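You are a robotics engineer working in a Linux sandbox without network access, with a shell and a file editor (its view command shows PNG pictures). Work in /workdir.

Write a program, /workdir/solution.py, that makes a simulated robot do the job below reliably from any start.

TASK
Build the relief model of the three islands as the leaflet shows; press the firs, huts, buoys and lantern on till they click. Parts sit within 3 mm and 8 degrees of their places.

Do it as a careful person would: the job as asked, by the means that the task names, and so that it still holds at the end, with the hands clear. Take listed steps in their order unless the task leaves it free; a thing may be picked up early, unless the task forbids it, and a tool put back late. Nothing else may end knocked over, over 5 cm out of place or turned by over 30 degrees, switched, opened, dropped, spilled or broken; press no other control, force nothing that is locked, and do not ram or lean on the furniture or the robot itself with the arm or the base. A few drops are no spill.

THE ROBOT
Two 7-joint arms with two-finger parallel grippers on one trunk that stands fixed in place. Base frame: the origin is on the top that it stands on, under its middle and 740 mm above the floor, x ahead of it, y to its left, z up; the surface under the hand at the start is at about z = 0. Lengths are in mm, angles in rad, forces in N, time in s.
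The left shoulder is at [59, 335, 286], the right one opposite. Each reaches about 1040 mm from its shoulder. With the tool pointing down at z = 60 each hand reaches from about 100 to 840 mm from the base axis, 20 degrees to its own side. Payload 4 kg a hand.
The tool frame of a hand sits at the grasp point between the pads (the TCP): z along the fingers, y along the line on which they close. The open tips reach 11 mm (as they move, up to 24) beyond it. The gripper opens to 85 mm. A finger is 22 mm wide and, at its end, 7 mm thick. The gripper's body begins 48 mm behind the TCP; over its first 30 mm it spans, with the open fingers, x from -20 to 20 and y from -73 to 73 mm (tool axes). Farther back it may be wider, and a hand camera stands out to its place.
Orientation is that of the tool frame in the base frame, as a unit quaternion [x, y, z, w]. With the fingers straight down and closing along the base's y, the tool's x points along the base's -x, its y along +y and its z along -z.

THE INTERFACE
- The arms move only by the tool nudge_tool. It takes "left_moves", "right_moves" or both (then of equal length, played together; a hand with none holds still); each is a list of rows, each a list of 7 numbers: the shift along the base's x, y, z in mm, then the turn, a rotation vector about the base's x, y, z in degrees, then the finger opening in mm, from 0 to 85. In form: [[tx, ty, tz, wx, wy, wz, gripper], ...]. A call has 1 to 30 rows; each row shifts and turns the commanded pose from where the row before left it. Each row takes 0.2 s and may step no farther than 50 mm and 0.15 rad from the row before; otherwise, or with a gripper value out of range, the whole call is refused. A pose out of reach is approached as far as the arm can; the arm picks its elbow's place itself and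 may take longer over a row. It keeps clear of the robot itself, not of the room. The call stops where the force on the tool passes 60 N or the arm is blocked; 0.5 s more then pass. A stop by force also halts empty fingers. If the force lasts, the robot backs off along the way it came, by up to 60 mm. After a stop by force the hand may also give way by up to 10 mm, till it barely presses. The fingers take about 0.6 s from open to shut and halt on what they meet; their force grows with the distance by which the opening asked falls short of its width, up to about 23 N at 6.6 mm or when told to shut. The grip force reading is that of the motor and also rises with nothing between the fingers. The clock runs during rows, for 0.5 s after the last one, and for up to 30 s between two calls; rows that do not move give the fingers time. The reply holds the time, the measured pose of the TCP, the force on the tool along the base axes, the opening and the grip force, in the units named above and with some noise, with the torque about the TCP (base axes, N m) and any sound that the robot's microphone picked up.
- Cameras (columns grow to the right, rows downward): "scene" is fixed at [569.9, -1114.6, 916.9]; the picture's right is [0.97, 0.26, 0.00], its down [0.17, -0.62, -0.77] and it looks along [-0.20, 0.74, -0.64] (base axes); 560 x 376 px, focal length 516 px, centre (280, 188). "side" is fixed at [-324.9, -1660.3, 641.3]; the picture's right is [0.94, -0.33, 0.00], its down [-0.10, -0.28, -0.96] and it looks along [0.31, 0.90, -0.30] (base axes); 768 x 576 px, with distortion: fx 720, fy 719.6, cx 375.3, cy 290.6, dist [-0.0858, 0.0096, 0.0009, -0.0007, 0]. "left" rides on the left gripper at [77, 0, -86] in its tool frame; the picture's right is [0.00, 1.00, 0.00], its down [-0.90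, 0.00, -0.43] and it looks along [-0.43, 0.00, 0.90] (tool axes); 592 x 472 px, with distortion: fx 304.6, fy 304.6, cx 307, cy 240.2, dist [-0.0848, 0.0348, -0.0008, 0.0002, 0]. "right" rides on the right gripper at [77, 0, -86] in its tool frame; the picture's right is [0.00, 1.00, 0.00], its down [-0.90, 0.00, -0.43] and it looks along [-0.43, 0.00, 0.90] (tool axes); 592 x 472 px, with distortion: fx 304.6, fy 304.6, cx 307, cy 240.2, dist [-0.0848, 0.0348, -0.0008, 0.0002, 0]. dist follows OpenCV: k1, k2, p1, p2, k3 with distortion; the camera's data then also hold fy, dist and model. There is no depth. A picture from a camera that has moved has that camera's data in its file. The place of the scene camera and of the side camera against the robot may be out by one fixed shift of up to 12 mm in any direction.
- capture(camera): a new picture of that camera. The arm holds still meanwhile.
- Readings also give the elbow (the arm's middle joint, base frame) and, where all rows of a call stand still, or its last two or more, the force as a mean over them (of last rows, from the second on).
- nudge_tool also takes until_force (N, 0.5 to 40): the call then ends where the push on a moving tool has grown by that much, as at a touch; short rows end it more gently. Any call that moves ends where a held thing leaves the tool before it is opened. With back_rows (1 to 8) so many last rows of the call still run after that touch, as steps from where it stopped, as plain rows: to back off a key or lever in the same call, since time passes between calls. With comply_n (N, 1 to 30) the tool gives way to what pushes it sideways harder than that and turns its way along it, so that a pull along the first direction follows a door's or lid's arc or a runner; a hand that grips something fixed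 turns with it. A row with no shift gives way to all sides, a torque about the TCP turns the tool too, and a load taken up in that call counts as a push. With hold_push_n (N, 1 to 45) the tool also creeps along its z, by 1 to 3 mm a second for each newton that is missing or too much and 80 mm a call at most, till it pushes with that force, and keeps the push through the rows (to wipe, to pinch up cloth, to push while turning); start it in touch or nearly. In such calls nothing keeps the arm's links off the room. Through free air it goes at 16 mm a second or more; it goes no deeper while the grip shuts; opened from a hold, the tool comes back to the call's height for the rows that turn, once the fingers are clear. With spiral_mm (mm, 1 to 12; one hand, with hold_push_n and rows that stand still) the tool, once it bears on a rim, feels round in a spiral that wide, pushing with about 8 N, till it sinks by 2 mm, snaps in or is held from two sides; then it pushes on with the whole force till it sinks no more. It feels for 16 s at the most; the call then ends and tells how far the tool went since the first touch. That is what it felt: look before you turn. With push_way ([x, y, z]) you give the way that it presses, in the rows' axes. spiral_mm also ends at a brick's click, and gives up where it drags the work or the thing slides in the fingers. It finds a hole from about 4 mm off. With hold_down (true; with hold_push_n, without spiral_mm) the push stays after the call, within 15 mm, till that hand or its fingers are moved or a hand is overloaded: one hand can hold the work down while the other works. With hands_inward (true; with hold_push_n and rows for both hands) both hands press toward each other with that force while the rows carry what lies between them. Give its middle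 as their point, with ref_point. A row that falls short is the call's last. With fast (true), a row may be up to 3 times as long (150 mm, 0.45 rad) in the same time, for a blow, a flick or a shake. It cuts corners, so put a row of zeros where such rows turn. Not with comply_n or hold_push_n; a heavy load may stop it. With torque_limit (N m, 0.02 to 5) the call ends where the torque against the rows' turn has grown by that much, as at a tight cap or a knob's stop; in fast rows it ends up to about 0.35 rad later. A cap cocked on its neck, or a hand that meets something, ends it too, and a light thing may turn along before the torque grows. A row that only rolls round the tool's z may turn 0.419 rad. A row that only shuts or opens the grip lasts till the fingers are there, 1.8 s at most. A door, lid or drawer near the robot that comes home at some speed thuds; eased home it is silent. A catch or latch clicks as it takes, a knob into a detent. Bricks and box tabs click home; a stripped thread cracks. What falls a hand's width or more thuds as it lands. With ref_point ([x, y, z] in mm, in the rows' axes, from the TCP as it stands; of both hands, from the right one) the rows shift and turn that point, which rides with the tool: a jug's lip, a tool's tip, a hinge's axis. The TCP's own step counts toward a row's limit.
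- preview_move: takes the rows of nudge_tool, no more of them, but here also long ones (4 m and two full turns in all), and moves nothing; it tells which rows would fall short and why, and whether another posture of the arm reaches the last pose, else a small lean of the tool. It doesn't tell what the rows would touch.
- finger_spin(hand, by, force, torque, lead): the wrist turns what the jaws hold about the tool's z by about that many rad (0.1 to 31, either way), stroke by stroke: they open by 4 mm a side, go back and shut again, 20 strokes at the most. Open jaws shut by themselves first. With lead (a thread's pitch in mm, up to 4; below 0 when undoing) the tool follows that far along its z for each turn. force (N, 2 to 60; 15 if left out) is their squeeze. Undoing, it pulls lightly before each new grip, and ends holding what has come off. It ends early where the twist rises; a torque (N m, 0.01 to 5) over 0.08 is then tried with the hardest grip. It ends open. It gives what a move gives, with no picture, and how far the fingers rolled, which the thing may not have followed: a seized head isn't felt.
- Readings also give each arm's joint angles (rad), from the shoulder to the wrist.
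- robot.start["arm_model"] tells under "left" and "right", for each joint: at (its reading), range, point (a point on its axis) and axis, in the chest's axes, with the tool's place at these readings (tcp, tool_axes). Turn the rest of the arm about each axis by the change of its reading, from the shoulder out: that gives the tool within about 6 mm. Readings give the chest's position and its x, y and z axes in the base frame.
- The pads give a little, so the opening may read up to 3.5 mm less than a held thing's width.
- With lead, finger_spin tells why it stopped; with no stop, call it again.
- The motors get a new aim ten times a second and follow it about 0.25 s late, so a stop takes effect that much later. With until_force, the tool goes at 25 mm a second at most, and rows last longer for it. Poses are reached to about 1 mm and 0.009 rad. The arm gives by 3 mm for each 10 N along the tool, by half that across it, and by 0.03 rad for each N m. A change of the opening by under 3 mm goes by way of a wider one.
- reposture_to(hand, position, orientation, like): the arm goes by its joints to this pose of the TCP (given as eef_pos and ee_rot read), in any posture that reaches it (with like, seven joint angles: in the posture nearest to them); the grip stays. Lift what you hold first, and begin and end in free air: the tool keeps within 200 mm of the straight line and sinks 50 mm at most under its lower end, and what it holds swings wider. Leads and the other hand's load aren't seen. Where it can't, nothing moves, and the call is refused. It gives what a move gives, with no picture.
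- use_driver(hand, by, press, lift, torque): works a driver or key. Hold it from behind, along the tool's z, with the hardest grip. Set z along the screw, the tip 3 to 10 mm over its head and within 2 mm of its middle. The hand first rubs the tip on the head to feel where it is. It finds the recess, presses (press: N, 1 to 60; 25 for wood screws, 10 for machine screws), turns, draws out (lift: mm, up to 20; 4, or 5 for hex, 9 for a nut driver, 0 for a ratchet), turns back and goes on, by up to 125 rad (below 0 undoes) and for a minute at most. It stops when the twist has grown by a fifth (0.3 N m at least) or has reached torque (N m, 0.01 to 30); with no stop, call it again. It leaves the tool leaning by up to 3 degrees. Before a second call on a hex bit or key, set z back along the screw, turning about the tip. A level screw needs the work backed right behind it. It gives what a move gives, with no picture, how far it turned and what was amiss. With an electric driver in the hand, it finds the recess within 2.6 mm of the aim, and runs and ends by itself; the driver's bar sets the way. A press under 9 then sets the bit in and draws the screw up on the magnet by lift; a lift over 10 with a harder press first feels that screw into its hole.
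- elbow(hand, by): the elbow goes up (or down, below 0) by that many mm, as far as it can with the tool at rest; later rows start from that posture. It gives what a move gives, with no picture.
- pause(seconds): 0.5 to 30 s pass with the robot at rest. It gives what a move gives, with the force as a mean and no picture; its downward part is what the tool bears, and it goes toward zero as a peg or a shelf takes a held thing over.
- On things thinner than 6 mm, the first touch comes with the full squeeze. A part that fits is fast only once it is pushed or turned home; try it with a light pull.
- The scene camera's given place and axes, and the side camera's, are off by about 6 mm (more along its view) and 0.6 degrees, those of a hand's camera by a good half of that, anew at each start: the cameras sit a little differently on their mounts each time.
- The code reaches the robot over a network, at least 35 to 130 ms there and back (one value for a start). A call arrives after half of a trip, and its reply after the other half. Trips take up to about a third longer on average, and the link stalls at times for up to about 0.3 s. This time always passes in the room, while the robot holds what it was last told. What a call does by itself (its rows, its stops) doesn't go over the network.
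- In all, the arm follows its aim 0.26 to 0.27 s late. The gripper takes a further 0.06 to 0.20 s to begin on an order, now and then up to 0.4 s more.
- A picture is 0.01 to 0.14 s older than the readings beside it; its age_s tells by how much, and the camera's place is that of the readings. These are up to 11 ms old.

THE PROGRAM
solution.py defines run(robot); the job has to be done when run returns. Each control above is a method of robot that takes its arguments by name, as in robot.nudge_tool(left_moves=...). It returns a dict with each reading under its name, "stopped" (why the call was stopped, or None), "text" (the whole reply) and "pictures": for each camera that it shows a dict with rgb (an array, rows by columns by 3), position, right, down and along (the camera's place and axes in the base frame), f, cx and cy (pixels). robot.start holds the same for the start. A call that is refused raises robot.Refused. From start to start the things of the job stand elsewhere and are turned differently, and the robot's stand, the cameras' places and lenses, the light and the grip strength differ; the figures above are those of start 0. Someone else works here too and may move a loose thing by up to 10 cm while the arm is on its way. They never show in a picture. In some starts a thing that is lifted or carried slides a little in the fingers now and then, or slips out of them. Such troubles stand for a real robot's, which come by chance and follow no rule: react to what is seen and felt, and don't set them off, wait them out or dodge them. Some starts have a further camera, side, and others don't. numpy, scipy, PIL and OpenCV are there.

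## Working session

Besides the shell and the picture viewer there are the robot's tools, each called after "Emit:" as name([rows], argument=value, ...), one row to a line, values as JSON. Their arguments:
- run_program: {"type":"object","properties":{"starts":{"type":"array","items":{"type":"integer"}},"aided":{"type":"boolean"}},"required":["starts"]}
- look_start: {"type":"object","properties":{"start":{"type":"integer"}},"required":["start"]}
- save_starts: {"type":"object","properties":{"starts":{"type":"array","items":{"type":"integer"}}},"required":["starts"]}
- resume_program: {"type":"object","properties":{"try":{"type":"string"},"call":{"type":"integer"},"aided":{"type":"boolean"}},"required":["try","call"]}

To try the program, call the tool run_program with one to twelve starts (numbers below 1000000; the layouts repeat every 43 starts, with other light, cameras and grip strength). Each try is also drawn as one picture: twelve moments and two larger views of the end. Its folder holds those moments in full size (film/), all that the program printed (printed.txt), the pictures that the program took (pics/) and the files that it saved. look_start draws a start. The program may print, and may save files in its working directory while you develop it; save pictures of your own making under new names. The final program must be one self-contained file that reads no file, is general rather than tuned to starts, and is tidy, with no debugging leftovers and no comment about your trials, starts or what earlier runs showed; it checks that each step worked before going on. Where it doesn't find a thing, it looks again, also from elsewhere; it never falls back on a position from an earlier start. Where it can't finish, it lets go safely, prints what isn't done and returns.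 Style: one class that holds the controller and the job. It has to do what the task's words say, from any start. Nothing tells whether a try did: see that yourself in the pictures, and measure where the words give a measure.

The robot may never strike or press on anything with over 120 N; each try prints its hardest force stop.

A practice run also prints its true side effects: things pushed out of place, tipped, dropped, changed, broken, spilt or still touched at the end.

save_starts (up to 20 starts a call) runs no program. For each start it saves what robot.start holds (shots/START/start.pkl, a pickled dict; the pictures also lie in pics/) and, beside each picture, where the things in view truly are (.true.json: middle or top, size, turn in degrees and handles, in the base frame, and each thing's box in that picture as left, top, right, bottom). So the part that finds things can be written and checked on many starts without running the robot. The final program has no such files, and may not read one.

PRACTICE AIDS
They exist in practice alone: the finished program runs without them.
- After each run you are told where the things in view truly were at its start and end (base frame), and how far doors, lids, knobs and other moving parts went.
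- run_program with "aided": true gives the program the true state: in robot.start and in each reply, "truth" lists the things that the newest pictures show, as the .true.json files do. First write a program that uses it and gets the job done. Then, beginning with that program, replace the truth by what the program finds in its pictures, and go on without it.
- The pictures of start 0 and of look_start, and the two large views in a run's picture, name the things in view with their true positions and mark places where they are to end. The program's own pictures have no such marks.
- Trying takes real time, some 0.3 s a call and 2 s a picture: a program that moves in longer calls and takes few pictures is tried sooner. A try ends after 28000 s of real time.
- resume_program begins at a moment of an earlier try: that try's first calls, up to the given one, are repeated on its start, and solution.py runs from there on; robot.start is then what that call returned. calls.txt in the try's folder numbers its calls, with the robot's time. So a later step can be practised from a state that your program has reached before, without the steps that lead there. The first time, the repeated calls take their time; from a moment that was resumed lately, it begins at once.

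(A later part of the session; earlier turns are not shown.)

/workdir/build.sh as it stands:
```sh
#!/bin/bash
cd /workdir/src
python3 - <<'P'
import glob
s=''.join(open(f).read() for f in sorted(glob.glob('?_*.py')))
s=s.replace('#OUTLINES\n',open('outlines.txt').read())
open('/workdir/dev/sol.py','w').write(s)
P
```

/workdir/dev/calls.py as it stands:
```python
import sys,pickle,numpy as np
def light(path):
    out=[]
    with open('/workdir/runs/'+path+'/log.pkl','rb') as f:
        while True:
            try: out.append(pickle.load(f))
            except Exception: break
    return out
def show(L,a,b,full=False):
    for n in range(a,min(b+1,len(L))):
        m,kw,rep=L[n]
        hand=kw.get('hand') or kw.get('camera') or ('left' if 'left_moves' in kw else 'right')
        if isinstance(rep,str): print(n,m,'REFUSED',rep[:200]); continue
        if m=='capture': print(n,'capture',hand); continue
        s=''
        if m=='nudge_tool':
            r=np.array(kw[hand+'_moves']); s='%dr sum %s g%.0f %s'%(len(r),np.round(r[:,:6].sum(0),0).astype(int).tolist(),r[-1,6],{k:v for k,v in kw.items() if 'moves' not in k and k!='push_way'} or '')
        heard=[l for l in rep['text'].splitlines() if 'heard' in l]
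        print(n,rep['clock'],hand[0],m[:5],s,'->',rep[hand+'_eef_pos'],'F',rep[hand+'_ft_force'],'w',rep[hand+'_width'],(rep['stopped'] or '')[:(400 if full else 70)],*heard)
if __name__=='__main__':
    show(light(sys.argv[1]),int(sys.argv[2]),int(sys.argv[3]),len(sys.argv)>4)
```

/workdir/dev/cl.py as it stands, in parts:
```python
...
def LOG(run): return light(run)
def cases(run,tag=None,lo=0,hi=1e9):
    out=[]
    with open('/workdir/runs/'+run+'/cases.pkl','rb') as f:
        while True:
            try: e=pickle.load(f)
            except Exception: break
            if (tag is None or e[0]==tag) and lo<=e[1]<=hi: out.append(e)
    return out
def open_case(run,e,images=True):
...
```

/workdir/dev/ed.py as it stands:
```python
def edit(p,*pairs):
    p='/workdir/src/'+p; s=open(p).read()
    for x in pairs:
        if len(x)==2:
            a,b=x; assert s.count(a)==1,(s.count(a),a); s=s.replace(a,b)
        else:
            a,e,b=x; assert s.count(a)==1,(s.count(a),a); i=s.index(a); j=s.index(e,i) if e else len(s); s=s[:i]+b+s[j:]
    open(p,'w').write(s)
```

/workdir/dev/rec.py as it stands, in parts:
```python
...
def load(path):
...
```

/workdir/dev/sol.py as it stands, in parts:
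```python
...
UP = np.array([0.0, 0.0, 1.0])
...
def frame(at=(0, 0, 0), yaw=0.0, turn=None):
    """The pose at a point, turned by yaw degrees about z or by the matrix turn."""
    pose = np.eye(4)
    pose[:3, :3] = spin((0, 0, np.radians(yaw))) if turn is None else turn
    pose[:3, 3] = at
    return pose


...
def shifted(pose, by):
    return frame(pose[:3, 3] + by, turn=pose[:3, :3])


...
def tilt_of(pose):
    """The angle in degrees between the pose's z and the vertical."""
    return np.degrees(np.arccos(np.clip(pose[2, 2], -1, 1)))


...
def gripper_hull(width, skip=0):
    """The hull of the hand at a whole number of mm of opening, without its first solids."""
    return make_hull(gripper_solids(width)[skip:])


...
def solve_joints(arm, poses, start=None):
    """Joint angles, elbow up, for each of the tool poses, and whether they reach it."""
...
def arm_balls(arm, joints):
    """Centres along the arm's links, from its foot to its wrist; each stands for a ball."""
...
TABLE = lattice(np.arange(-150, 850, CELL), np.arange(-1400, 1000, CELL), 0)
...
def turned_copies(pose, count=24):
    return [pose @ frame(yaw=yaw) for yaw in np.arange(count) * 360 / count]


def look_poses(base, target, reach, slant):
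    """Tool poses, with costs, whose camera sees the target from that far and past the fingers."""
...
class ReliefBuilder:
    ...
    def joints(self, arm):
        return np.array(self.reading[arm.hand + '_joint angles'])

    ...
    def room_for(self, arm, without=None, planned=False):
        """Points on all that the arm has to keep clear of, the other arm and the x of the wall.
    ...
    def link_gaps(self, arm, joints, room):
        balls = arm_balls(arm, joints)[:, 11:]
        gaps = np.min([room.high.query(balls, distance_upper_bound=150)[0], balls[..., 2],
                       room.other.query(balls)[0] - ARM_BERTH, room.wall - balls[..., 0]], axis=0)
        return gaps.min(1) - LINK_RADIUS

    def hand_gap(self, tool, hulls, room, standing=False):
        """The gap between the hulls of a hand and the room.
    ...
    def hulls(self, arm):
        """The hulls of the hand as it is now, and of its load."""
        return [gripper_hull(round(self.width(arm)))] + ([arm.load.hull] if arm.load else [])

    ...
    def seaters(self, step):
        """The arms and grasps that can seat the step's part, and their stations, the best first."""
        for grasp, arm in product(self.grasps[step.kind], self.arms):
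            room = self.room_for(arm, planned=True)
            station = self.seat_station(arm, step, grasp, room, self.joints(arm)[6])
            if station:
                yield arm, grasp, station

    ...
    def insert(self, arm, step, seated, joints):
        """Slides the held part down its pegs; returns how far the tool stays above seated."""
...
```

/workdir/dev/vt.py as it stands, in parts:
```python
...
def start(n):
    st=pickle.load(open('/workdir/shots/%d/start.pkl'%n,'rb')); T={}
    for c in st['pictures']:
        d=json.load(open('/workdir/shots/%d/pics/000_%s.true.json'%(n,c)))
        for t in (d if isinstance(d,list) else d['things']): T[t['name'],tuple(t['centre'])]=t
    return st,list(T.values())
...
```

```bash
cd /workdir/dev; cat > t1.py <<'E'
from cl import *
run='019_start15'
e=cases(run,'choose',539)[0]
b,d=open_case(run,e)
arm=b.arms[0]
step=b.steps[d.step]
room=b.room_for(arm,planned=True)
for g in b.grasps[step.kind][1:2]:
  for k,s in enumerate(turned_copies(b.board@step.seat)):
    t=s@g.pose
    j,ok=solve_joints(arm,[t,shifted(t,31*UP)])
    print(k*15,round(np.linalg.norm(t[:3,3]-arm.lengths[2]*t[:3,2]-arm.shoulder)),ok,j[0],b.link_gaps(arm,j,room),round(b.hand_gap(t,[gripper_hull(round(w)) for w in (g.width+9,g.width)],room,True),1))
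print(b.reading['right_joint angles'])
st,T=start(15); print(st['arm_model']['right']['range'])
E
python3 t1.py
```

```text
0 300 [ True  True] [-1.06  0.54 -0.13  2.35 -0.19  0.48  2.69] [-3.18 23.79] -2.9
15 310 [ True  True] [-0.96  0.54 -0.08  2.31 -0.13  0.53  2.83] [-4.65 22.86] -1.0
30 317 [ True False] [-0.87  0.55 -0.07  2.29 -0.05  0.56  2.95] [-3.34 23.68] -3.0
45 320 [False False] [-0.89  0.56 -0.17  2.28  0.14  0.57  2.96] [ 0.45 26.14] -2.9
60 318 [ True False] [-0.61  0.55  0.1   2.29 -0.    0.56 -2.95] [ 5.37 29.93] -7.8
75 313 [ True  True] [-0.56  0.54  0.07  2.31  0.11  0.54 -2.87] [10.75 34.65] -15.8
90 303 [ True  True] [-0.46  0.53  0.12  2.34  0.17  0.5  -2.73] [16.63 39.86] -15.1
105 290 [ True  True] [-0.36  0.52  0.18  2.39  0.23  0.44 -2.57] [22.58 44.84] -7.7
120 274 [ True  True] [-0.25  0.51  0.26  2.44  0.28  0.36 -2.4 ] [28.24 49.32] -3.1
135 255 [False  True] [-0.12  0.51  0.36  2.5   0.29  0.25 -2.18] [33.14 53.19] -2.0
150 235 [False False] [-0.01  0.51  0.48  2.57  0.24  0.14 -1.88] [35.79 56.87] 2.0
165 214 [False False] [ 0.05  0.49  0.57  2.64  0.07  0.03 -1.45] [41.06 61.74] 3.6
180 193 [False False] [ 0.01  0.44  0.54  2.7  -0.16 -0.07 -0.93] [50.   68.17] 3.6
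195 176 [False False] [-0.16  0.37  0.39  2.76 -0.29 -0.16 -0.5 ] [58.19 71.33] 2.6
210 164 [False False] [-0.43  0.33  0.19  2.79 -0.24 -0.21 -0.2 ] [53.52 58.51] -0.7
225 158 [False False] [-0.72  0.31  0.    2.8  -0.06 -0.24  0.  ] [48.01 54.  ] -4.0
240 161 [False False] [-1.01  0.34 -0.17  2.79  0.13 -0.23  0.21] [51.76 57.29] -3.9
255 171 [False False] [-1.25  0.4  -0.33  2.75  0.24 -0.19  0.47] [48.57 64.6 ] -4.1
270 188 [False False] [-1.43  0.47 -0.46  2.69  0.2  -0.12  0.83] [37.35 55.82] -4.6
285 207 [False False] [-1.51  0.52 -0.53  2.63  0.02 -0.02  1.3 ] [26.76 47.46] -7.1
300 228 [False False] [-1.49  0.54 -0.49  2.57 -0.17  0.1   1.75] [17.81 40.39] -14.8
315 249 [False  True] [-1.4   0.53 -0.39  2.5  -0.27  0.22  2.1 ] [10.94 34.85] -15.9
330 268 [ True  True] [-1.28  0.53 -0.28  2.44 -0.28  0.33  2.34] [ 5.84 30.34] -8.2
345 286 [ True  True] [-1.16  0.53 -0.2   2.39 -0.24  0.41  2.53] [ 0.75 26.38] -0.0
[-1.159, 0.244, -0.038, 2.36, 0.014, 0.534, 1.637]
[[-3.05433, 3.05433], [-2.19911, 2.19911], [-3.05433, 3.05433], [0.03491, 2.53073], [-3.05433, 3.05433], [-2.04204, 2.04204], [-3.05433, 3.05433]]
```

```bash
cd /workdir; grep -h -B7 "cannot be put" runs/019_start*/trace.txt | cut -c1-200; grep -c . runs/019_start*/trace.txt; grep "Setback" runs/019_start*/trace.txt | cut -c10-170
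```

```text
    STEP fir 819.00 331
    confirm 0.94 1.00 [-0.5 -0.5  0. ] 0.85
    plan left True 2.28 [ 0.   0.  26.3] 0.00 0.00 [517.2 427.5  18.7] 0.95
    pick [ 0.2  0.9 -0.5] 0.20
    grip 0.67 [-0.2  0.5 -0. ] 0.90 [ 0.7  0.1 -2. ] 2.36 0.00
    SLID
    board 0.89 0.26 [0.3 0.5] -0.03
Setback: the fir cannot be put on with this grip. 853.2 341
--
    STEP orange boat 1155.00 469
    confirm 0.85 1.00 [-0.5  0.3  0. ] 0.80
    plan right True 5.58 [ 6.8  0.  28.5] 15.00 15.00 [286.8 371.5  10. ] 0.95
    pick [-0.  -0.3 -0.6] 0.30
    grip 0.69 [-0.  -0.1 -0. ] 0.83 [ 0.8  0.1 -2.2] 2.37 0.00
    SLID
    board 0.86 0.19 [1.5 0.1] -0.87
Setback: the orange boat cannot be put on with this grip. 1201.1 486
--
Setback: the fingers did not close on the round rock. 496.9 209
    confirm 0.88 1.00 [-1.4  0.3 -0. ] 0.76
    plan right True 5.58 [-4.9  0.3 26. ] 45.00 45.00 [  544.3 -1094.1     5.5] 0.95
    pick [ 0.1 -1.1 -0.3] -0.29
    grip 0.77 [0.4 0.  0.4] 0.85 [ 2.   0.1 -2. ] 5.39 0.00
    SLID
    board 0.86 0.15 [-1.  -0.4] 0.01
Setback: the round rock cannot be put on with this grip. 530.4 223
--
    STEP red buoy 1003.00 443
    confirm 0.89 1.00 [-1.3 -1.9  0. ] 0.85
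    plan right True 2.36 [ 0.   0.  26.5] 0.00 0.00 [ 473.7 -851.8   12. ] 0.95
    pick [-0.2  0.5 -0.4] -1.60
    grip 0.67 [-0.2  0.1 -0. ] 0.77 [ 1.2  0.1 -2.5] 1.95 0.00
    SLID
    board 0.76 0.20 [ 0.7 -0.9] 0.11
Setback: the red buoy cannot be put on with this grip. 1024.2 453
    put down 2.32 [ 165.  -755.     2.9] 0.00 2.05
    confirm 0.88 1.00 [-1.  -0.4  0. ] 0.40
    plan right True 6.24 [ 0.   0.  26.5] 0.00 0.00 [ 164.  -755.4   12. ] 0.95
    pick [-0.3  0.4 -0.4] -1.40
    grip 0.62 [-0.5  0.1  0. ] 0.68 [ 1.2  0.1 -2.8] 2.20 0.00
    SLID
    board 0.81 0.23 [0.2 0.1] -0.05
Setback: the red buoy cannot be put on with this grip. 1063.6 468
--
    STEP tower 554.80 236
    confirm 0.90 1.00 [-0.3  0.8  0. ] 0.85
    plan right True 0.26 [ 0.  0. 26.] 0.00 0.00 [ 304.5 -418.9   22.1] 0.95
    pick [ 0.  -0.2 -0.7] -0.40
    grip 0.64 [-1.7  0.8  0. ] 0.91 [-0.8 -0.  -1. ] 2.12 0.00
    SLID
    board 0.91 0.30 [-0.9  0.3] -0.04
Setback: the tower cannot be put on with this grip. 577.2 245
--
    STEP purple boat 1006.60 423
    confirm 0.90 1.00 [-0.6 -0.1  0. ] 0.76
    plan right True 7.13 [15.   0.  28.7] 30.00 30.00 [148.  187.7  10. ] 0.95
    pick [ 0.3 -0.5  0.5] 0.20
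    grip 0.69 [-0.  0. -0.] 0.80 [ 1.5 -0.  -2.8] 1.67 0.00
    SLID
    board 0.94 0.11 [-0.   0.6] 0.05
Setback: the purple boat cannot be put on with this grip. 1039.6 435
--
    STEP orange boat 1115.90 465
    confirm 0.83 1.00 [ 0.2 -0.5  0. ] 0.79
    plan left True 3.14 [ 3.   0.  26.4] 0.00 0.00 [324.4 195.8  10. ] 0.95
    pick [-0.1 -0.3 -0.7] 0.30
    grip 0.63 [-1.5  0.2 -0. ] 0.70 [ 0.2  0.1 -2.1] 1.98 0.00
    SLID
    board 0.88 0.17 [0.9 0.5] -0.04
Setback: the orange boat cannot be put on with this grip. 1144.2 474
runs/019_start10/trace.txt:255
runs/019_start11/trace.txt:246
runs/019_start12/trace.txt:278
runs/019_start13/trace.txt:231
runs/019_start14/trace.txt:281
runs/019_start15/trace.txt:344
runs/019_start8/trace.txt:271
runs/019_start9/trace.txt:271
start10/trace.txt:Setback: no hand can take the round rock. 412.6 178
start11/trace.txt:Setback: the fingers did not close on the round sand. 186.4 73
start11/trace.txt:Setback: the oval meadow left the fingers. 377.5 136
start11/trace.txt:Setback: the fir cannot be put on with this grip. 853.2 341
start11/trace.txt:Setback: the orange boat cannot be put on with this grip. 1201.1 486
start12/trace.txt:Setback: the round meadow does not go home. 373.4 166
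start12/trace.txt:Setback: the fingers did not close on the round rock. 496.9 209
start12/trace.txt:Setback: the round rock cannot be put on with this grip. 530.4 223
start12/trace.txt:Setback: the red buoy cannot be put on with this grip. 1024.2 453
start12/trace.txt:Setback: the red buoy cannot be put on with this grip. 1063.6 468
start13/trace.txt:Setback: the red buoy left the fingers. 884.4 369
start14/trace.txt:Setback: it found no way there; nothing moved. 75.6 29
start14/trace.txt:Setback: the tower cannot be put on with this grip. 577.2 245
start14/trace.txt:Setback: the lantern did not go on its pegs. 778.9 334
start15/trace.txt:Setback: the round sand left the fingers. 284.3 97
start15/trace.txt:Setback: it found no way there; nothing moved. 550.0 207
start15/trace.txt:Setback: the left camera could not be calibrated. 580.0 213
start15/trace.txt:Setback: the lantern left the fingers. 755.9 281
start15/trace.txt:Setback: the lantern is not on its pegs. 850.0 337
start15/trace.txt:Setback: the fingers met something beside the fir. 1138.5 430
start8/trace.txt:Setback: the long sand left the fingers. 91.6 34
start8/trace.txt:Setback: the purple boat cannot be put on with this grip. 1039.6 435
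start8/trace.txt:Setback: the orange boat cannot be put on with this grip. 1144.2 474
start8/trace.txt:Setback: the orange boat does not go home. 1261.2 537
start9/trace.txt:Setback: the fingers met something beside the oval sand. 208.2 64
start9/trace.txt:Setback: the round meadow left the fingers. 430.7 155
start9/trace.txt:Setback: the long hilltop left the fingers. 679.9 273
```

```bash
cd /workdir/dev; cat > g1.py <<'E'
import re,sys,glob,numpy as np
np.set_printoptions(precision=1,suppress=True,linewidth=220)
for f in sorted(glob.glob('/workdir/runs/%s_start*/trace.txt'%sys.argv[1])):
    out=[];kind=None;hand=''
    for l in open(f):
        t=l.replace('[',' ').replace(']',' ').split()
        if t[0]=='STEP': kind=''.join(w[:2] for w in t[1:-2])
        if t[0]=='plan': hand=t[1][0]
        if t[0]=='grip':
            x=list(map(float,t[1:])); out.append('%s%s:%.1f/%.0f'%(hand,kind,x[7],x[8]))
    print(f[14:25],' '.join(out))
E
python3 g1.py 019
```

```text
019_start10 rlosa:-0.3/0 rovsa:0.3/1 rrosa:1.0/0 rrosa:-0.1/0 rrosa:-0.3/1 rlome:-1.1/0 rovme:0.4/1 rrome:-0.4/0 rroro:-0.6/0 rlofo:0.8/0 rlofo:0.8/0 rlohi:1.1/2 rto:-0.7/1 rla:0.4/1 rfi:-0.6/3 rfi:-0.6/1 rfi:3.6/2 rhu:1.4/7 rhu:-0.7/0 ryebu:-0.3/1 rrebu:0.2/4 rpubo:1.0/2 rorbo:0.5/3
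019_start11 llosa:-0.3/1 lovsa:-0.1/1 lrosa:0.4/0 llome:-1.1/0 lovme:0.3/1 lrome:-0.5/1 rroro:-0.5/1 rlofo:0.5/0 llohi:0.8/1 lto:-1.0/1 lla:-0.2/8 lfi:0.7/2 lfi:-0.1/1 lfi:-2.0/2 rfi:-0.9/0 lhu:-0.4/1 lhu:-0.0/1 lyebu:-0.1/2 lrebu:-0.9/1 lpubo:1.0/0 rorbo:-2.2/2 rorbo:-1.1/1
019_start12 rlosa:-0.2/1 rovsa:-0.1/0 rrosa:0.7/0 rlome:-0.9/0 rovme:-0.0/1 rrome:0.4/2 rrome:-0.6/1 rroro:-2.0/5 rroro:-0.7/0 rlofo:1.2/0 rlohi:0.0/0 rto:-0.8/0 rla:2.7/2 rfi:-0.3/1 rfi:-0.7/1 rfi:-0.6/0 rhu:3.7/7 rhu:-0.4/1 ryebu:-1.3/0 rrebu:-2.5/2 rrebu:-2.8/2 rrebu:-1.9/2 rpubo:-1.6/1 rorbo:1.5/1
019_start13 rlosa:-0.5/1 rovsa:1.1/4 rrosa:0.1/1 rlome:-0.1/0 rovme:1.0/2 rrome:0.4/0 rroro:-0.1/0 rlofo:0.9/1 rlohi:-0.1/0 rto:-0.4/1 rto:-0.4/3 rla:-1.2/2 rfi:-0.7/1 rfi:-1.2/1 rfi:-0.1/1 rfi:-0.3/1 rfi:-0.9/5 rhu:-0.1/1 rhu:-0.5/1 ryebu:-1.1/1 rrebu:-1.6/1 rpubo:0.4/1 rorbo:0.1/1
019_start14 rlosa:0.6/0 rlosa:-6.2/16 rovsa:0.1/1 rrosa:0.5/0 rlome:-0.5/0 rovme:-0.1/0 rrome:0.9/0 rroro:-0.5/1 rlofo:0.6/0 rlohi:1.3/2 rto:-1.0/2 rto:-1.0/3 lla:3.3/4 lla:-1.0/1 lla:-1.1/1 lla:-1.5/1 rla:-0.9/2 rfi:-0.2/3 rfi:-0.6/1 rfi:1.8/0 rfi:3.1/1 lhu:-0.1/0 rhu:-0.5/1 lyebu:-1.1/1 rrebu:1.6/2 rpubo:1.0/2 rorbo:-0.7/1
019_start15 rlosa:0.1/1 rovsa:2.0/1 rrosa:0.5/0 rlome:-0.4/0 rovme:2.7/0 rrome:0.3/1 rroro:0.1/1 rlofo:1.5/2 rlofo:1.8/1 rlohi:1.8/1 rto:-0.4/2 rla:5.0/1 rla:-0.9/3 rfi:-0.2/1 rfi:-0.6/4 rfi:-0.2/1 rfi:-0.3/1 rhu:0.2/7 rhu:1.4/6 ryebu:-0.7/0 rpubo:0.3/0 rorbo:1.1/1
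019_start8/ rlosa:-0.3/0 rovsa:-0.1/0 lrosa:0.5/1 llome:-1.4/1 rovme:0.2/0 rrome:-0.2/1 rroro:-0.7/1 rroro:-1.0/2 rlofo:0.7/1 rlofo:0.8/1 rlohi:0.1/0 rto:-0.6/2 rla:-1.7/3 rfi:-0.7/4 rfi:-0.5/1 rfi:0.3/3 rhu:-0.2/1 rhu:-0.3/1 lyebu:-1.8/1 rrebu:1.3/2 rpubo:-2.8/2 lpubo:1.1/1 lorbo:-2.1/2 rorbo:-1.1/3 rorbo:0.4/0
019_start9/ llosa:-1.0/1 rovsa:0.2/0 lrosa:0.7/0 llome:-0.7/0 lovme:0.7/1 lrome:-0.1/0 rroro:-0.5/1 rlofo:1.6/1 rlohi:0.0/0 rto:-0.2/2 rla:-0.7/2 rfi:-0.5/1 rfi:-0.6/1 rfi:0.8/3 rfi:-0.4/1 rfi:-0.7/2 rhu:0.2/1 lhu:0.2/2 lyebu:-0.6/1 rrebu:1.2/1 lpubo:-1.3/1 rorbo:0.2/1
```

```bash
cd /workdir/dev; python3 - <<'E'
import json
d=json.load(open('/workdir/shots/15/pics/000_scene.true.json'))
for t in d['things'][:30]: print({k:v for k,v in t.items() if k not in('box',)})
E
ls
```

```text
{'name': 'blue sea board', 'centre': [248.0, -449.0, 52.0], 'size': [280.0, 190.0, 104.0], 'yaw': -90.0, 'tilt': 0, 'foot_top_z': [0.0, 104.0]}
{'name': 'long sand layer', 'centre': [221.0, -804.0, 6.0], 'size': [172.0, 56.0, 11.0], 'yaw': -89.0, 'tilt': 0, 'foot_top_z': [0.0, 11.0]}
{'name': 'long meadow layer', 'centre': [407.0, -456.0, 6.0], 'size': [144.0, 47.0, 11.0], 'yaw': -87.0, 'tilt': 0, 'foot_top_z': [0.0, 11.0]}
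{'name': 'long forest layer', 'centre': [325.0, -186.0, 6.0], 'size': [91.0, 39.0, 11.0], 'yaw': -177.0, 'tilt': 0, 'foot_top_z': [0.0, 11.0]}
{'name': 'long hilltop layer', 'centre': [204.0, -203.0, 6.0], 'size': [71.0, 30.0, 11.0], 'yaw': 108.0, 'tilt': 0, 'foot_top_z': [0.0, 11.0]}
{'name': 'round sand layer', 'centre': [77.0, -551.0, 6.0], 'size': [100.0, 56.0, 11.0], 'yaw': 108.0, 'tilt': 0, 'foot_top_z': [0.0, 11.0]}
{'name': 'round meadow layer', 'centre': [355.0, -655.0, 6.0], 'size': [80.0, 47.0, 11.0], 'yaw': -101.0, 'tilt': 0, 'foot_top_z': [0.0, 11.0]}
{'name': 'round rock layer', 'centre': [203.0, -660.0, 6.0], 'size': [62.0, 38.0, 11.0], 'yaw': -35.0, 'tilt': 0, 'foot_top_z': [0.0, 11.0]}
{'name': 'oval sand layer', 'centre': [401.0, -303.0, 6.0], 'size': [112.0, 52.0, 11.0], 'yaw': -78.0, 'tilt': 0, 'foot_top_z': [0.0, 11.0]}
{'name': 'oval meadow layer', 'centre': [430.0, -618.0, 6.0], 'size': [87.0, 39.0, 11.0], 'yaw': -89.0, 'tilt': 0, 'foot_top_z': [0.0, 11.0]}
{'name': 'lighthouse tower', 'centre': [281.0, -676.0, 22.0], 'size': [26.0, 26.0, 44.0], 'yaw': -59.0, 'tilt': 0, 'foot_top_z': [0.0, 44.0]}
{'name': 'orange model boat', 'centre': [119.0, -232.0, 10.0], 'size': [46.0, 18.0, 20.0], 'yaw': 29.0, 'tilt': 0, 'foot_top_z': [0.0, 20.0]}
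{'name': 'purple model boat', 'centre': [454.0, -180.0, 10.0], 'size': [46.0, 18.0, 20.0], 'yaw': -127.0, 'tilt': 0, 'foot_top_z': [0.0, 20.0]}
{'name': 'model fir', 'centre': [548.0, -711.0, 19.0], 'size': [21.0, 21.0, 38.0], 'yaw': -34.0, 'tilt': 0, 'foot_top_z': [0.0, 38.0]}
{'name': 'model fir', 'centre': [88.0, -430.0, 19.0], 'size': [21.0, 21.0, 38.0], 'yaw': 83.0, 'tilt': 0, 'foot_top_z': [0.0, 38.0]}
{'name': 'model fir', 'centre': [418.0, -806.0, 19.0], 'size': [21.0, 21.0, 38.0], 'yaw': 137.0, 'tilt': 0, 'foot_top_z': [0.0, 38.0]}
__pycache__
a.txt
b.txt
ba1.py
bias.py
boardcams.pkl
boardcams2.pkl
c1.py
calls.py
cam.py
cases
cl.py
col1.pkl
col1.py
col2.py
col3.py
crops.py
cs.py
devrun.py
dump1.py
ed.py
g1.py
inhand_a.pkl
inhand_b.pkl
k1.py
k2.py
lean.pkl
lib0.py
lib1.py
loc1.py
loc2.py
m1.py
m2.py
m3.py
m4.py
mkstate.py
mount0.pkl
old014
ortho.npy
outl.pkl
pegs.npy
pics.py
rec.py
refit.py
rp.py
sol.py
sol013.py
src013
st3.pkl
starts.json
str1.py
t.py
t1.py
t2.py
t_ik.py
vt.py
way1.py
way2.py
way3.py
xp.py
```

```bash
cd /workdir/src; python3 - <<'E'
import sys; sys.path.insert(0,'/workdir/dev')
from ed import edit
edit('g_builder.py',("balls = arm_balls(arm, joints)[:, 11:]","balls = arm_balls(arm, joints)[:, 11:-2]"))
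E
cd ..; cp dev/sol.py dev/sol019.py; ./build.sh; cd dev; cat > seat1.py <<'E'
from cl import *
import sys
if len(sys.argv)>1: sol.PITCHES=eval(sys.argv[1])
run='019_start15'
b,d=open_case(run,cases(run,'choose',539)[0]); b.parts=[]; b.bare[:]=True; b.bare[:,TABLE[0,:,0]>760]=False; b.unknown=np.zeros((0,3))
for n in range(43):
    st,T=start(n); x=[x for x in T if 'board' in x['name']][0]
    b.board=frame((*x['centre'][:2],0),x['yaw']); out=[]
    for s in b.steps: s.done=False
    t=time.time()
    for s in b.steps:
        S=list(islice(b.seaters(s),3))
        if len(S)<3 or S[0][1].cost>1: out.append('%s:%d(%s)'%(s.kind,len(S),S and '%s%.0f'%(S[0][0].hand[0],180-tilt_of(S[0][1].pose))))
        s.done=True
    print(n,x['centre'][:2],x['yaw'],*out)
E
python3 seat1.py
```

```text
0 [295.0, -132.0] -91.0 round sand:3(l15) round meadow:3(l15) purple boat:3(r15)
1 [344.0, -30.0] -91.0 round sand:3(r15) round meadow:3(r15) purple boat:3(r15)
2 [345.0, -204.0] -90.0 round sand:3(l15) round meadow:3(l15) purple boat:3(r15)
3 [338.0, -226.0] -90.0 round sand:3(l15) round meadow:3(l15) purple boat:3(r15)
4 [332.0, -120.0] -90.0 round sand:3(l15) round meadow:3(l15) purple boat:3(r15)
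5 [322.0, -219.0] -93.0 round sand:3(l15) round meadow:3(l15) purple boat:3(r15)
6 [330.0, -104.0] -88.0 round sand:3(r15) round meadow:3(r15) purple boat:3(r15)
7 [314.0, -530.0] -93.0 oval sand:3(r15) round sand:3(r15) round meadow:3(r15) hut:3(r15) purple boat:3(r15)
8 [336.0, -222.0] -89.0 round sand:3(l15) round meadow:3(l15) purple boat:3(r15)
9 [332.0, -20.0] -90.0 round sand:3(r15) round meadow:3(r15) purple boat:3(r15)
10 [332.0, -320.0] -90.0 round sand:3(r30) round meadow:3(r0) yellow buoy:3(r15) purple boat:3(r15)
11 [246.0, 63.0] -132.0 round sand:3(r15) round meadow:3(r15) yellow buoy:3(r15) purple boat:3(l15)
12 [333.0, -726.0] -92.0 round sand:3(r15) round meadow:3(r15) purple boat:3(r15)
13 [305.0, -110.0] -87.0 round sand:3(l15) round meadow:3(l15) purple boat:3(r15)
14 [326.0, -106.0] -91.0 round sand:3(r15) round meadow:3(r15) purple boat:3(r15)
15 [248.0, -449.0] -90.0 oval sand:3(r45) round sand:3(r30) oval meadow:3(r45) round meadow:3(r0) hut:3(l15) hut:3(r30) red buoy:0([]) purple boat:3(r15) orange boat:3(r15)
16 [335.0, 11.0] -90.0 round sand:3(r15) round meadow:3(r15) purple boat:3(r15)
17 [332.0, -220.0] -90.0 round sand:3(l15) round meadow:3(l15) purple boat:3(r15)
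18 [332.0, -620.0] -90.0 round sand:3(r15) round meadow:3(r15) purple boat:3(r15)
19 [258.0, -513.0] -165.0 round sand:3(r30) round meadow:3(l30) round rock:3(r15) tower:3(r15) yellow buoy:1(r45) red buoy:2(r15) purple boat:3(r15) orange boat:3(r15)
20 [343.0, -212.0] -90.0 round sand:3(l15) round meadow:3(l15) purple boat:3(r15)
21 [328.0, -318.0] -89.0 round sand:3(r30) round meadow:3(r0) yellow buoy:3(r15) purple boat:3(r15)
22 [343.0, 97.0] -91.0 round sand:3(r15) round meadow:3(r15) purple boat:3(r15)
23 [332.0, -420.0] -90.0 round sand:3(r30) round meadow:3(r0) hut:3(r15) purple boat:3(r15) orange boat:3(r15)
24 [271.0, -170.0] -86.0 round sand:3(l15) round meadow:3(l15) purple boat:3(r15)
25 [338.0, -26.0] -88.0 round sand:3(r15) round meadow:3(r15) purple boat:3(r15)
26 [308.0, -323.0] -90.0 round sand:3(l15) round meadow:3(l15) yellow buoy:3(r15) red buoy:3(r15) purple boat:3(r15)
27 [337.0, -23.0] -88.0 round sand:3(r15) round meadow:3(r15) purple boat:3(r15)
28 [282.0, 30.0] -90.0 round sand:3(r15) round meadow:3(r15) purple boat:3(r15)
29 [315.0, -11.0] -89.0 round sand:3(r15) round meadow:3(r15) purple boat:3(r15)
30 [325.0, -311.0] -90.0 round sand:3(l15) round meadow:3(l15) yellow buoy:3(r15) purple boat:3(r15)
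31 [269.0, -52.0] 3.0 round sand:3(r15) round meadow:3(r15) purple boat:3(r15)
32 [332.0, -120.0] -90.0 round sand:3(l15) round meadow:3(l15) purple boat:3(r15)
33 [334.0, 85.0] -90.0 round sand:3(r15) round meadow:3(r15) purple boat:3(r15)
34 [332.0, -420.0] -90.0 round sand:3(r30) round meadow:3(r0) hut:3(r15) purple boat:3(r15) orange boat:3(r15)
35 [337.0, 70.0] -89.0 round sand:3(r15) round meadow:3(r15) purple boat:3(r15)
36 [323.0, -119.0] -90.0 round sand:3(l15) round meadow:3(l15) purple boat:3(r15)
37 [282.0, -270.0] -90.0 round sand:3(r30) round meadow:3(l0) round rock:3(r15) tower:3(r15) yellow buoy:3(l15) purple boat:3(r15) orange boat:3(l15)
38 [320.0, -123.0] -92.0 round sand:3(l15) round meadow:3(l15) purple boat:3(r15)
39 [332.0, -220.0] -90.0 round sand:3(l15) round meadow:3(l15) purple boat:3(r15)
40 [341.0, -223.0] -92.0 round sand:3(l15) round meadow:3(l15) purple boat:3(r15)
41 [275.0, 54.0] -90.0 round sand:3(r15) round meadow:3(r15) purple boat:3(r15)
42 [332.0, -120.0] -90.0 round sand:3(l15) round meadow:3(l15) purple boat:3(r15)
```

```bash
cd /workdir/dev; sed -i 's/^for n in range(43):/for n in eval(sys.argv[2]):/; s/if len(S)<3 or S\[0\]\[1\].cost>1/if len(S)<3 or S[0][1].cost>1.6/' seat1.py;  python3 seat1.py "(0,7,-7,15,-15,22,-22,30,-30,37,-37,45,-45)" "(7,10,11,15,19,23,26,37)"
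```

```text
7 [314.0, -530.0] -93.0 purple boat:3(r15)
10 [332.0, -320.0] -90.0 round sand:3(l22) purple boat:3(r15)
11 [246.0, 63.0] -132.0 purple boat:3(l15)
15 [248.0, -449.0] -90.0 oval sand:3(r37) round sand:3(r30) oval meadow:3(r37) hut:3(r22) purple boat:3(r15)
19 [258.0, -513.0] -165.0 round sand:3(r30) round meadow:3(r22) yellow buoy:2(r37) purple boat:3(r15) orange boat:3(r22)
23 [332.0, -420.0] -90.0 round sand:3(r7) purple boat:3(r15)
26 [308.0, -323.0] -90.0 round sand:3(l15) round meadow:3(l15) purple boat:3(r15)
37 [282.0, -270.0] -90.0 round sand:3(l7) purple boat:3(r15)
```

```bash
cd /workdir; grep -n -B6 -A6 "could not be calib" runs/019_start15/trace.txt | cut -c1-160; cd dev; python3 calls.py 019_start15 198 216 f; python3 calls.py 019_start14 26 31 f
```

```text
92-    pick [ 0.2 -0.1 -0.7] -1.21
93-    grip 0.46 [-2.6 -0.5  0. ] 0.84 [-6.1  0.3  1.5] 2.23 -0.30
94-    SLID
95-    board 0.87 0.29 [ 1. -1.] -0.01
96-Setback: it found no way there; nothing moved. 550.0 207
97-    put down 1.25 [ 329.2 -199.9    0. ] 0.00 2.11
98:Setback: the left camera could not be calibrated. 580.0 213
99-    confirm 0.81 1.00 [ 0.9  0.5 -0. ] 0.40
100-    plan right True 10.46 [ 4.1  0.4 26.9] 15.00 15.00 [ 330.9 -199.5    5.5] 0.95
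101-    pick [ 0.3 -0.7 -0. ] -1.12
102-    grip 0.67 [-0.6  0.5  0.2] 0.82 [-1.6  0.5  1.8] 0.51 0.00
103-    board 0.85 0.27 [0.2 0.1] -0.03
104-    feel [-0.5  0.3 -0. ] [ 0.2 -2.4  2.8] (np.False_, np.False_, True) [ 0.3  0.9 -0.5]
198 522.7 r repos  -> [319.2, -188.6, 99.9] F [0.3, 0.0, 0.0] w 53.7 
199 capture right
200 524.6 r repos  -> [319.8, -186.6, 39.6] F [0.0, 0.1, 0.2] w 53.7 
201 527.1 r nudge 9r sum [0, 0, -15, 0, 0, 0] g54 {'until_force': 4} -> [319.5, -186.6, 24.2] F [0.2, -1.0, 0.8] w 53.7 
202 528.8 r nudge 2r sum [0, 0, 0, 0, 0, 0] g0  -> [319.5, -186.6, 24.2] F [-0.6, 1.0, -0.3] w 37.1 
203 531.3 r nudge 9r sum [0, 0, 12, 0, 0, 0] g0 {'until_force': 10} -> [319.8, -186.8, 36.8] F [-0.6, -0.8, 0.1] w 37.1 
204 545.1 r nudge 30r sum [120, -156, 14, 0, -1, -160] g0  -> [438.5, -341.9, 50.0] F [0.1, 0.0, 0.8] w 36.8 
205 550.0 r nudge 21r sum [-146, -58, 67, 0, 0, -103] g0  -> [293.6, -400.9, 117.9] F [-0.2, 0.0, -0.2] w 36.8 
206 capture right
207 reposture_to REFUSED it found no way there; nothing moved
208 553.2 r nudge 9r sum [0, 0, 12, 0, 0, 0] g0 {'until_force': 4} -> [292.3, -400.9, 128.7] F [0.7, -0.4, -0.2] w 36.8 
209 572.1 r nudge 29r sum [50, 201, -82, 9, 8, 79] g0  -> [341.2, -198.3, 49.2] F [0.4, -0.2, -0.9] w 36.8 
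210 575.1 r nudge 11r sum [0, 0, -25, 0, 0, 0] g0 {'until_force': 3} -> [342.5, -199.2, 23.9] F [0.3, 0.0, 1.6] w 36.8 stopped in row 11 (right hand): the force on the tool changed by as much as was asked; the commanded pose now lies on the row's line, as far along as the tool got
211 575.9 r nudge 1r sum [0, 0, 1, 0, 0, 0] g0  -> [342.2, -199.3, 24.8] F [-0.4, 0.4, 0.5] w 36.8 
212 577.2 r nudge 2r sum [0, 0, 0, 0, 0, 0] g53  -> [342.2, -199.4, 24.7] F [-0.5, 0.4, 0.7] w 52.9 
213 580.0 r nudge 11r sum [0, 0, 75, 0, 0, 0] g53  -> [344.0, -200.6, 100.2] F [0.0, 0.6, 0.5] w 52.9 
214 585.1 r nudge 2r sum [0, 0, 0, 0, 0, 0] g55  -> [344.0, -200.8, 99.7] F [0.2, 0.0, -0.7] w 54.8 
215 588.3 r repos  -> [333.5, -199.4, 102.1] F [0.0, -1.2, 1.1] w 54.8 
216 capture right
26 72.7 r repos  -> [217.4, -300.6, 136.8] F [0.1, 0.0, 1.1] w 68.3 
27 75.6 r repos  -> [175.2, -346.6, 99.8] F [-0.7, -0.4, -0.1] w 68.3 
28 capture right
29 reposture_to REFUSED it found no way there; nothing moved
30 79.6 r nudge 9r sum [0, 0, 10, 0, 0, 0] g68 {'until_force': 10} -> [175.3, -346.3, 109.0] F [0.3, 0.5, 0.2] w 67.8 
31 82.1 r nudge 2r sum [0, 0, 0, 0, 0, 0] g70  -> [175.3, -346.2, 109.0] F [0.5, 0.4, -0.6] w 70.1 
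```

```bash
cd /workdir/dev; cat > t1.py <<'E'
from cl import *
run='019_start15'
print([(t,n) for t,n,_ in cases(run,None,200,216)])
L=LOG(run); print(L[207][1],L[206][2]['right_joint angles'])
L2=light('019_start14'); print(L2[29][1],L2[28][2]['right_joint angles'])
for e in cases(run,'way',200,216)[:3]:
    b,d=open_case(run,e); print(d.hand,d.why,d.goal[:3,3],d.joints,b.joints(b.arms[0]),b.joints(b.arms[1]))
    arm=[a for a in b.arms if a.hand==d.hand][0]; room=b.room_for(arm)
    print(b.hand_gap(arm.aim,b.hulls(arm),room),b.link_gaps(arm,b.joints(arm),room))
E
python3 t1.py
```

```text
[('grip', 206), ('down', 208), ('choose', 213), ('choose', 213), ('confirm', 216), ('stock', 216)]Traceback (most recent call last):
  File "/workdir/dev/t1.py", line 4, in <module>
    L=LOG(run); print(L[207][1],L[206][2]['right_joint angles'])
                                ~~~~~~~~~^^^^^^^^^^^^^^^^^^^^^^
KeyError: 'right_joint angles'
```

```bash
cd /workdir/dev; cat > t1.py <<'E'
from cl import *
run='019_start15'
L=LOG(run); print(L[207][1],L[205][2]['right_joint angles'])
L2=light('019_start14'); print(L2[29][1],L2[27][2]['right_joint angles'])
b,d=open_case(run,cases(run,'choose',213,213)[0])
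arm=b.arms[1]; room=b.room_for(arm,planned=True)
for reach in (370,290):
    costs,poses=zip(*look_poses(arm.base,b.board[:3,3],reach,.2))
    J,ok=solve_joints(arm,poses)
    print([(c,round(b.hand_gap(p,[gripper_hull(85)],room)),round(b.link_gaps(arm,j,room)[0])) for c,p,j,o in zip(costs,poses,J,ok) if o])
E
python3 t1.py
```

```text
{'hand': 'right', 'position': [294.2470499073549, -408.47524384615093, 104.29245934604923], 'like': [-0.38718969066923736, 0.21096661764127236, -0.016840390736240753, 2.3914107542592578, -0.06094644373762487, 0.5475426029977865, -1.0732978068821053], 'orientation': [0.7328423349693252, -0.6801518683926053, -0.010547823322435068, -0.014976362105476163]} [0.761, 0.497, 1.45, 2.436, -0.735, 0.787, -0.258]
{'hand': 'right', 'position': [174.071797822625, -345.66808604177373, 39.37727678462224], 'like': [-1.1731373807391408, 0.6136541480919158, -0.12029330624425094, 2.4492749252504824, -0.349069732609617, 0.8344980958326897, -0.13187122456825529], 'orientation': [0.6704095690006013, -0.6356820209389193, -0.2777027807938458, -0.26332592653744624]} [-1.187, 0.613, -0.141, 2.445, -0.339, 0.836, -0.148]
[(1.5, -10, 39), (1.5, -19, 39), (1.5, -8, 37), (1.5, 1, 35), (1.5, -5, 33), (1.5, -9, 32), (1.5, 15, 31), (1.5, -6, 31), (1.5, -12, 32), (1.5, 1, 34), (1.5, -2, 36), (1.5, -23, 38), (3.0, -28, 55), (3.0, -24, 55), (3.0, -21, 55), (3.0, -18, 54), (3.0, -11, 52), (3.0, -9, 50), (3.0, 0, 48), (3.0, 7, 48), (3.0, -13, 48), (3.0, -19, 49), (3.0, -11, 51), (3.0, -2, 53), (4.5, 3, 82), (4.5, -7, 82), (4.5, -15, 82), (4.5, -10, 82), (4.5, 5, 82), (4.5, -13, 82), (4.5, 18, 82), (4.5, 22, 82), (4.5, 6, 82), (4.5, -10, 82), (4.5, 5, 82), (4.5, -7, 82)]
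[(1.5, 8, 55), (1.5, -4, 53), (1.5, 2, 47), (1.5, 5, 38), (1.5, -4, 28), (1.5, -21, 20), (1.5, 5, 16), (1.5, -15, 17), (1.5, -2, 24), (1.5, 5, 32), (1.5, -3, 41), (1.5, 1, 50), (3.0, -12, 51), (3.0, -18, 52), (3.0, -16, 49), (3.0, -10, 42), (3.0, -20, 32), (3.0, -24, 22), (3.0, -13, 15), (3.0, -14, 13), (3.0, -25, 17), (3.0, -10, 26), (3.0, -10, 36), (3.0, -17, 45), (4.5, -16, 76), (4.5, -12, 76), (4.5, -9, 76), (4.5, -4, 76), (4.5, -14, 68), (4.5, -23, 59), (4.5, -17, 51), (4.5, -8, 47), (4.5, -19, 47), (4.5, -18, 52), (4.5, -7, 61), (4.5, -1, 70)]
```

```bash
cd /workdir; grep -B34 -A14 "does not go home" runs/019_start12/trace.txt | cut -c1-150 | sed 's/np.False_/F/g; s/np.True_/T/g'; echo ------; grep -B26 -A16 "does not go home" runs/019_start8/trace.txt | cut -c1-150| sed 's/np.False_/F/g; s/np.True_/T/g'
```

```text
    board 0.90 0.35 [-0.1  0. ] -0.02
    seen 0.82 1.00 [-0.1 -0.2  0.8]
    STEP oval meadow 231.30 99
    confirm 0.94 1.00 [-1.3 -1.6 -0. ] 0.75
    plan right True 4.72 [-11.1   0.9  27.2] 30.00 30.00 [  377.6 -1159.9     5.5] 0.95
    pick [ 0.1  0.5 -0.4] -0.92
    grip 0.79 [ 0.2 -0.1  0.1] 0.81 [ 0.3 -0.2 -0. ] 0.53 0.00
    board 0.80 0.31 [0.5 1. ] 0.08
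    feel [ 0.2  0.1 -0.4] [-3.8  0.5 -0.2] (F, F, True) [ 0.   0.1 -0.9]
    low -0.01 [0.3 0.9] [ 0.2 -0.2  0.6] 
    board 0.90 0.36 [-0.1  0.1] -0.07
    seen 0.87 1.00 [-0.2  0.3 -0.6]
    STEP round meadow 270.20 117
    confirm 0.93 1.00 [-1.2 -0.4 -0. ] 0.76
    plan right True 6.82 [25.2  1.5 26.5] 30.00 30.00 [  207.6 -1116.7     5.5] 0.95
    pick [ 0.2  0.  -0.3] -1.83
    grip 0.81 [0.5 0.2 0.3] 0.85 [0.3 0.2 0.4] 1.74 0.00
    board 0.91 0.30 [-0.   0.4] -0.01
    feel [ 0.5 -2.6  2.3] [-1.5  2.5 -3.9] (F, F, False) [-0.1  0.2 -0.1]
    low 5.62 [ 0.2 -0.8] [-1.2 -3.1 -1.7] 
    feel [-1.5 -2.2  1. ] [-2.5 -1.4 -0.9] (T, T, True) [ 0.1  0.  -0.4]
    low 0.02 [-0.2 -1.5] [0.  0.4 0.6] 
    board 0.95 0.28 [-0.1  0.2] -0.00
    seen 0.83 1.00 [ 0.1 -0.8  3.9]
    press [ 1.3  0.1 10.8] 
    board 0.94 0.29 [ 0.2 -0. ] 0.01
    seen 0.83 1.00 [-0.  -0.7  4.3]
    press [ 0.2 -0.5 10.9] 
    board 0.95 0.28 [-0.   0.1] -0.00
    seen 0.83 1.00 [ 0.2 -0.7  4.4]
    press [-0.3 -1.4 10.9] 
    board 0.95 0.28 [-0.1 -0.2] 0.01
    seen 0.81 1.00 [ 0.2 -0.7  4.6]
    press [ 0.3  0.9 10.8] 
Setback: the round meadow does not go home. 373.4 166
    board 0.94 0.35 [-0.8 -0.5] 0.10
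    examine [ 319.7 -814.3   18. ] 0.74 1.00 [ 318.6 -813.3   35.4] 0.67
    confirm 0.73 1.00 [ 0.1 -0.1  0. ] 1.00
    plan right False 15.43 [-2.8  0.1 25.9] 15.00 14.52 [ 318.8 -813.4   35.4] 1.00
    pick [ 0.7 -0.  -0. ] -0.30
    put down 1.03 [ 312.8 -963.9    0. ] 0.00 14.54
    confirm 0.87 1.00 [-1.7 -0.  -0. ] 0.40
    plan right True 4.93 [-15.5   0.5  23.7] 0.00 0.00 [ 313.3 -965.     5.5] 0.95
    pick [0.4 0.1 0. ] -0.41
    grip 0.80 [ 0.3  0.4 -0. ] 0.86 [ 0.6  0.5 -0.6] 0.74 0.00
    board 0.93 0.30 [-0.2  0. ] -0.13
    feel [ 0.  -0.4 -0.1] [-1.3  2.8  2.9] (F, F, False) [ 0.3  0.1 -2.4]
    low 0.02 [ 0.4 -0.3] [-0.4  0.1  1.1] 
    board 0.93 0.34 [ 0.1 -0.1] 0.02
------
Setback: the orange boat cannot be put on with this grip. 1144.2 474
    put down 2.31 [ 163.5 -167.4    2.8] 0.00 1.75
    confirm 0.94 1.00 [-0.5  1.1  0. ] 0.40
    plan right True 6.82 [-3.   0.  28.7] 30.00 30.00 [ 164.5 -168.9   10. ] 0.95
    pick [ 0.7 -0.4 -0.1] 0.20
    grip 0.65 [-0.4  0.1 -0.2] 0.73 [ 1.1  0.  -1.1] 3.02 0.00
    SLID
    board 0.96 0.21 [0.2 0.1] -0.44
    feel [0.  0.6 0. ] [ 1.4 -3.  -2. ] (F, F, True) [ 0.  -0.1 -0.7]
    low 2.41 [ 0.2 -0.2] [0.3 0.  1.2] 
    feel [-0.1  0.3  5.7] [-12.9  -2.2  -4. ] (T, T, True) [ 0.   0.  -0.2]
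    low 1.91 [0.1 0. ] [-0.1  0.2  0.4] 
    feel [-0.2 -0.4  5.9] [-11.1  -1.2  -1. ] (T, T, True) [ 0.1  0.5 -0.1]
    low 1.51 [0.3 1.4] [-0.5  0.9 -0.1] 
    board 0.97 0.25 [-0.1 -0.3] 0.00
    seen 0.92 1.00 [ 0.2 -0.2  3.1]
    press [ 0.4 -0.2 17.2] 
    board 0.96 0.25 [-0.   0.4] 0.02
    seen 0.90 1.00 [ 0.  -0.4  3.8]
    press [ 0.8  0.4 18.7] 
    board 0.96 0.25 [ 0.2 -0. ] -0.01
    seen 0.89 1.00 [-0.2 -0.3  4.1]
    press [ 0.7 -0.3 18.7] 
    board 0.97 0.24 [-0.2 -0. ] -0.00
    seen 0.92 1.00 [-0.1 -0.5  3.3]
    press [-0.5  0.1 17.4] 
Setback: the orange boat does not go home. 1261.2 537
    board 0.94 0.31 [-0.2 -0.5] 0.01
    examine [ 284.4 -247.5   18. ] 0.80 1.00 [ 284.9 -249.1   28.4] 1.26
    confirm 0.78 1.00 [0.1 0.2 0. ] 1.00
    plan right False 15.74 [ 1.  -0.4 28.7] 15.00 15.07 [ 285.1 -248.8   28.4] 1.00
    pick [ 0.2 -0.1  0.1] 0.07
    put down 0.89 [ 165. -167.    0.] 0.00 15.19
    confirm 0.86 1.00 [0.8 0.6 0. ] 0.40
    plan right True 8.22 [-0.8  0.  28.5] 15.00 15.00 [ 165.8 -169.4   10. ] 0.95
    pick [-0.4 -0.4  0.1] 0.30
    grip 0.76 [-0.4  0.1  0.1] 0.75 [-0.6  0.1  0.4] 0.12 0.00
    board 0.60 0.15 [0.5 0.3] -0.01
    feel [-0.3 -2.5  1.2] [-1.2 -0.8 -1.9] (F, F, True) [ 0.2  0.3 -0.7]
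    low -0.02 [-0.3 -0.1] [ 0.8 -0.7 -0.4] 
    board 0.86 0.17 [ 0.1 -0.6] -0.03
    seen 0.84 1.00 [0.  0.  0.1]
The model is built.
```

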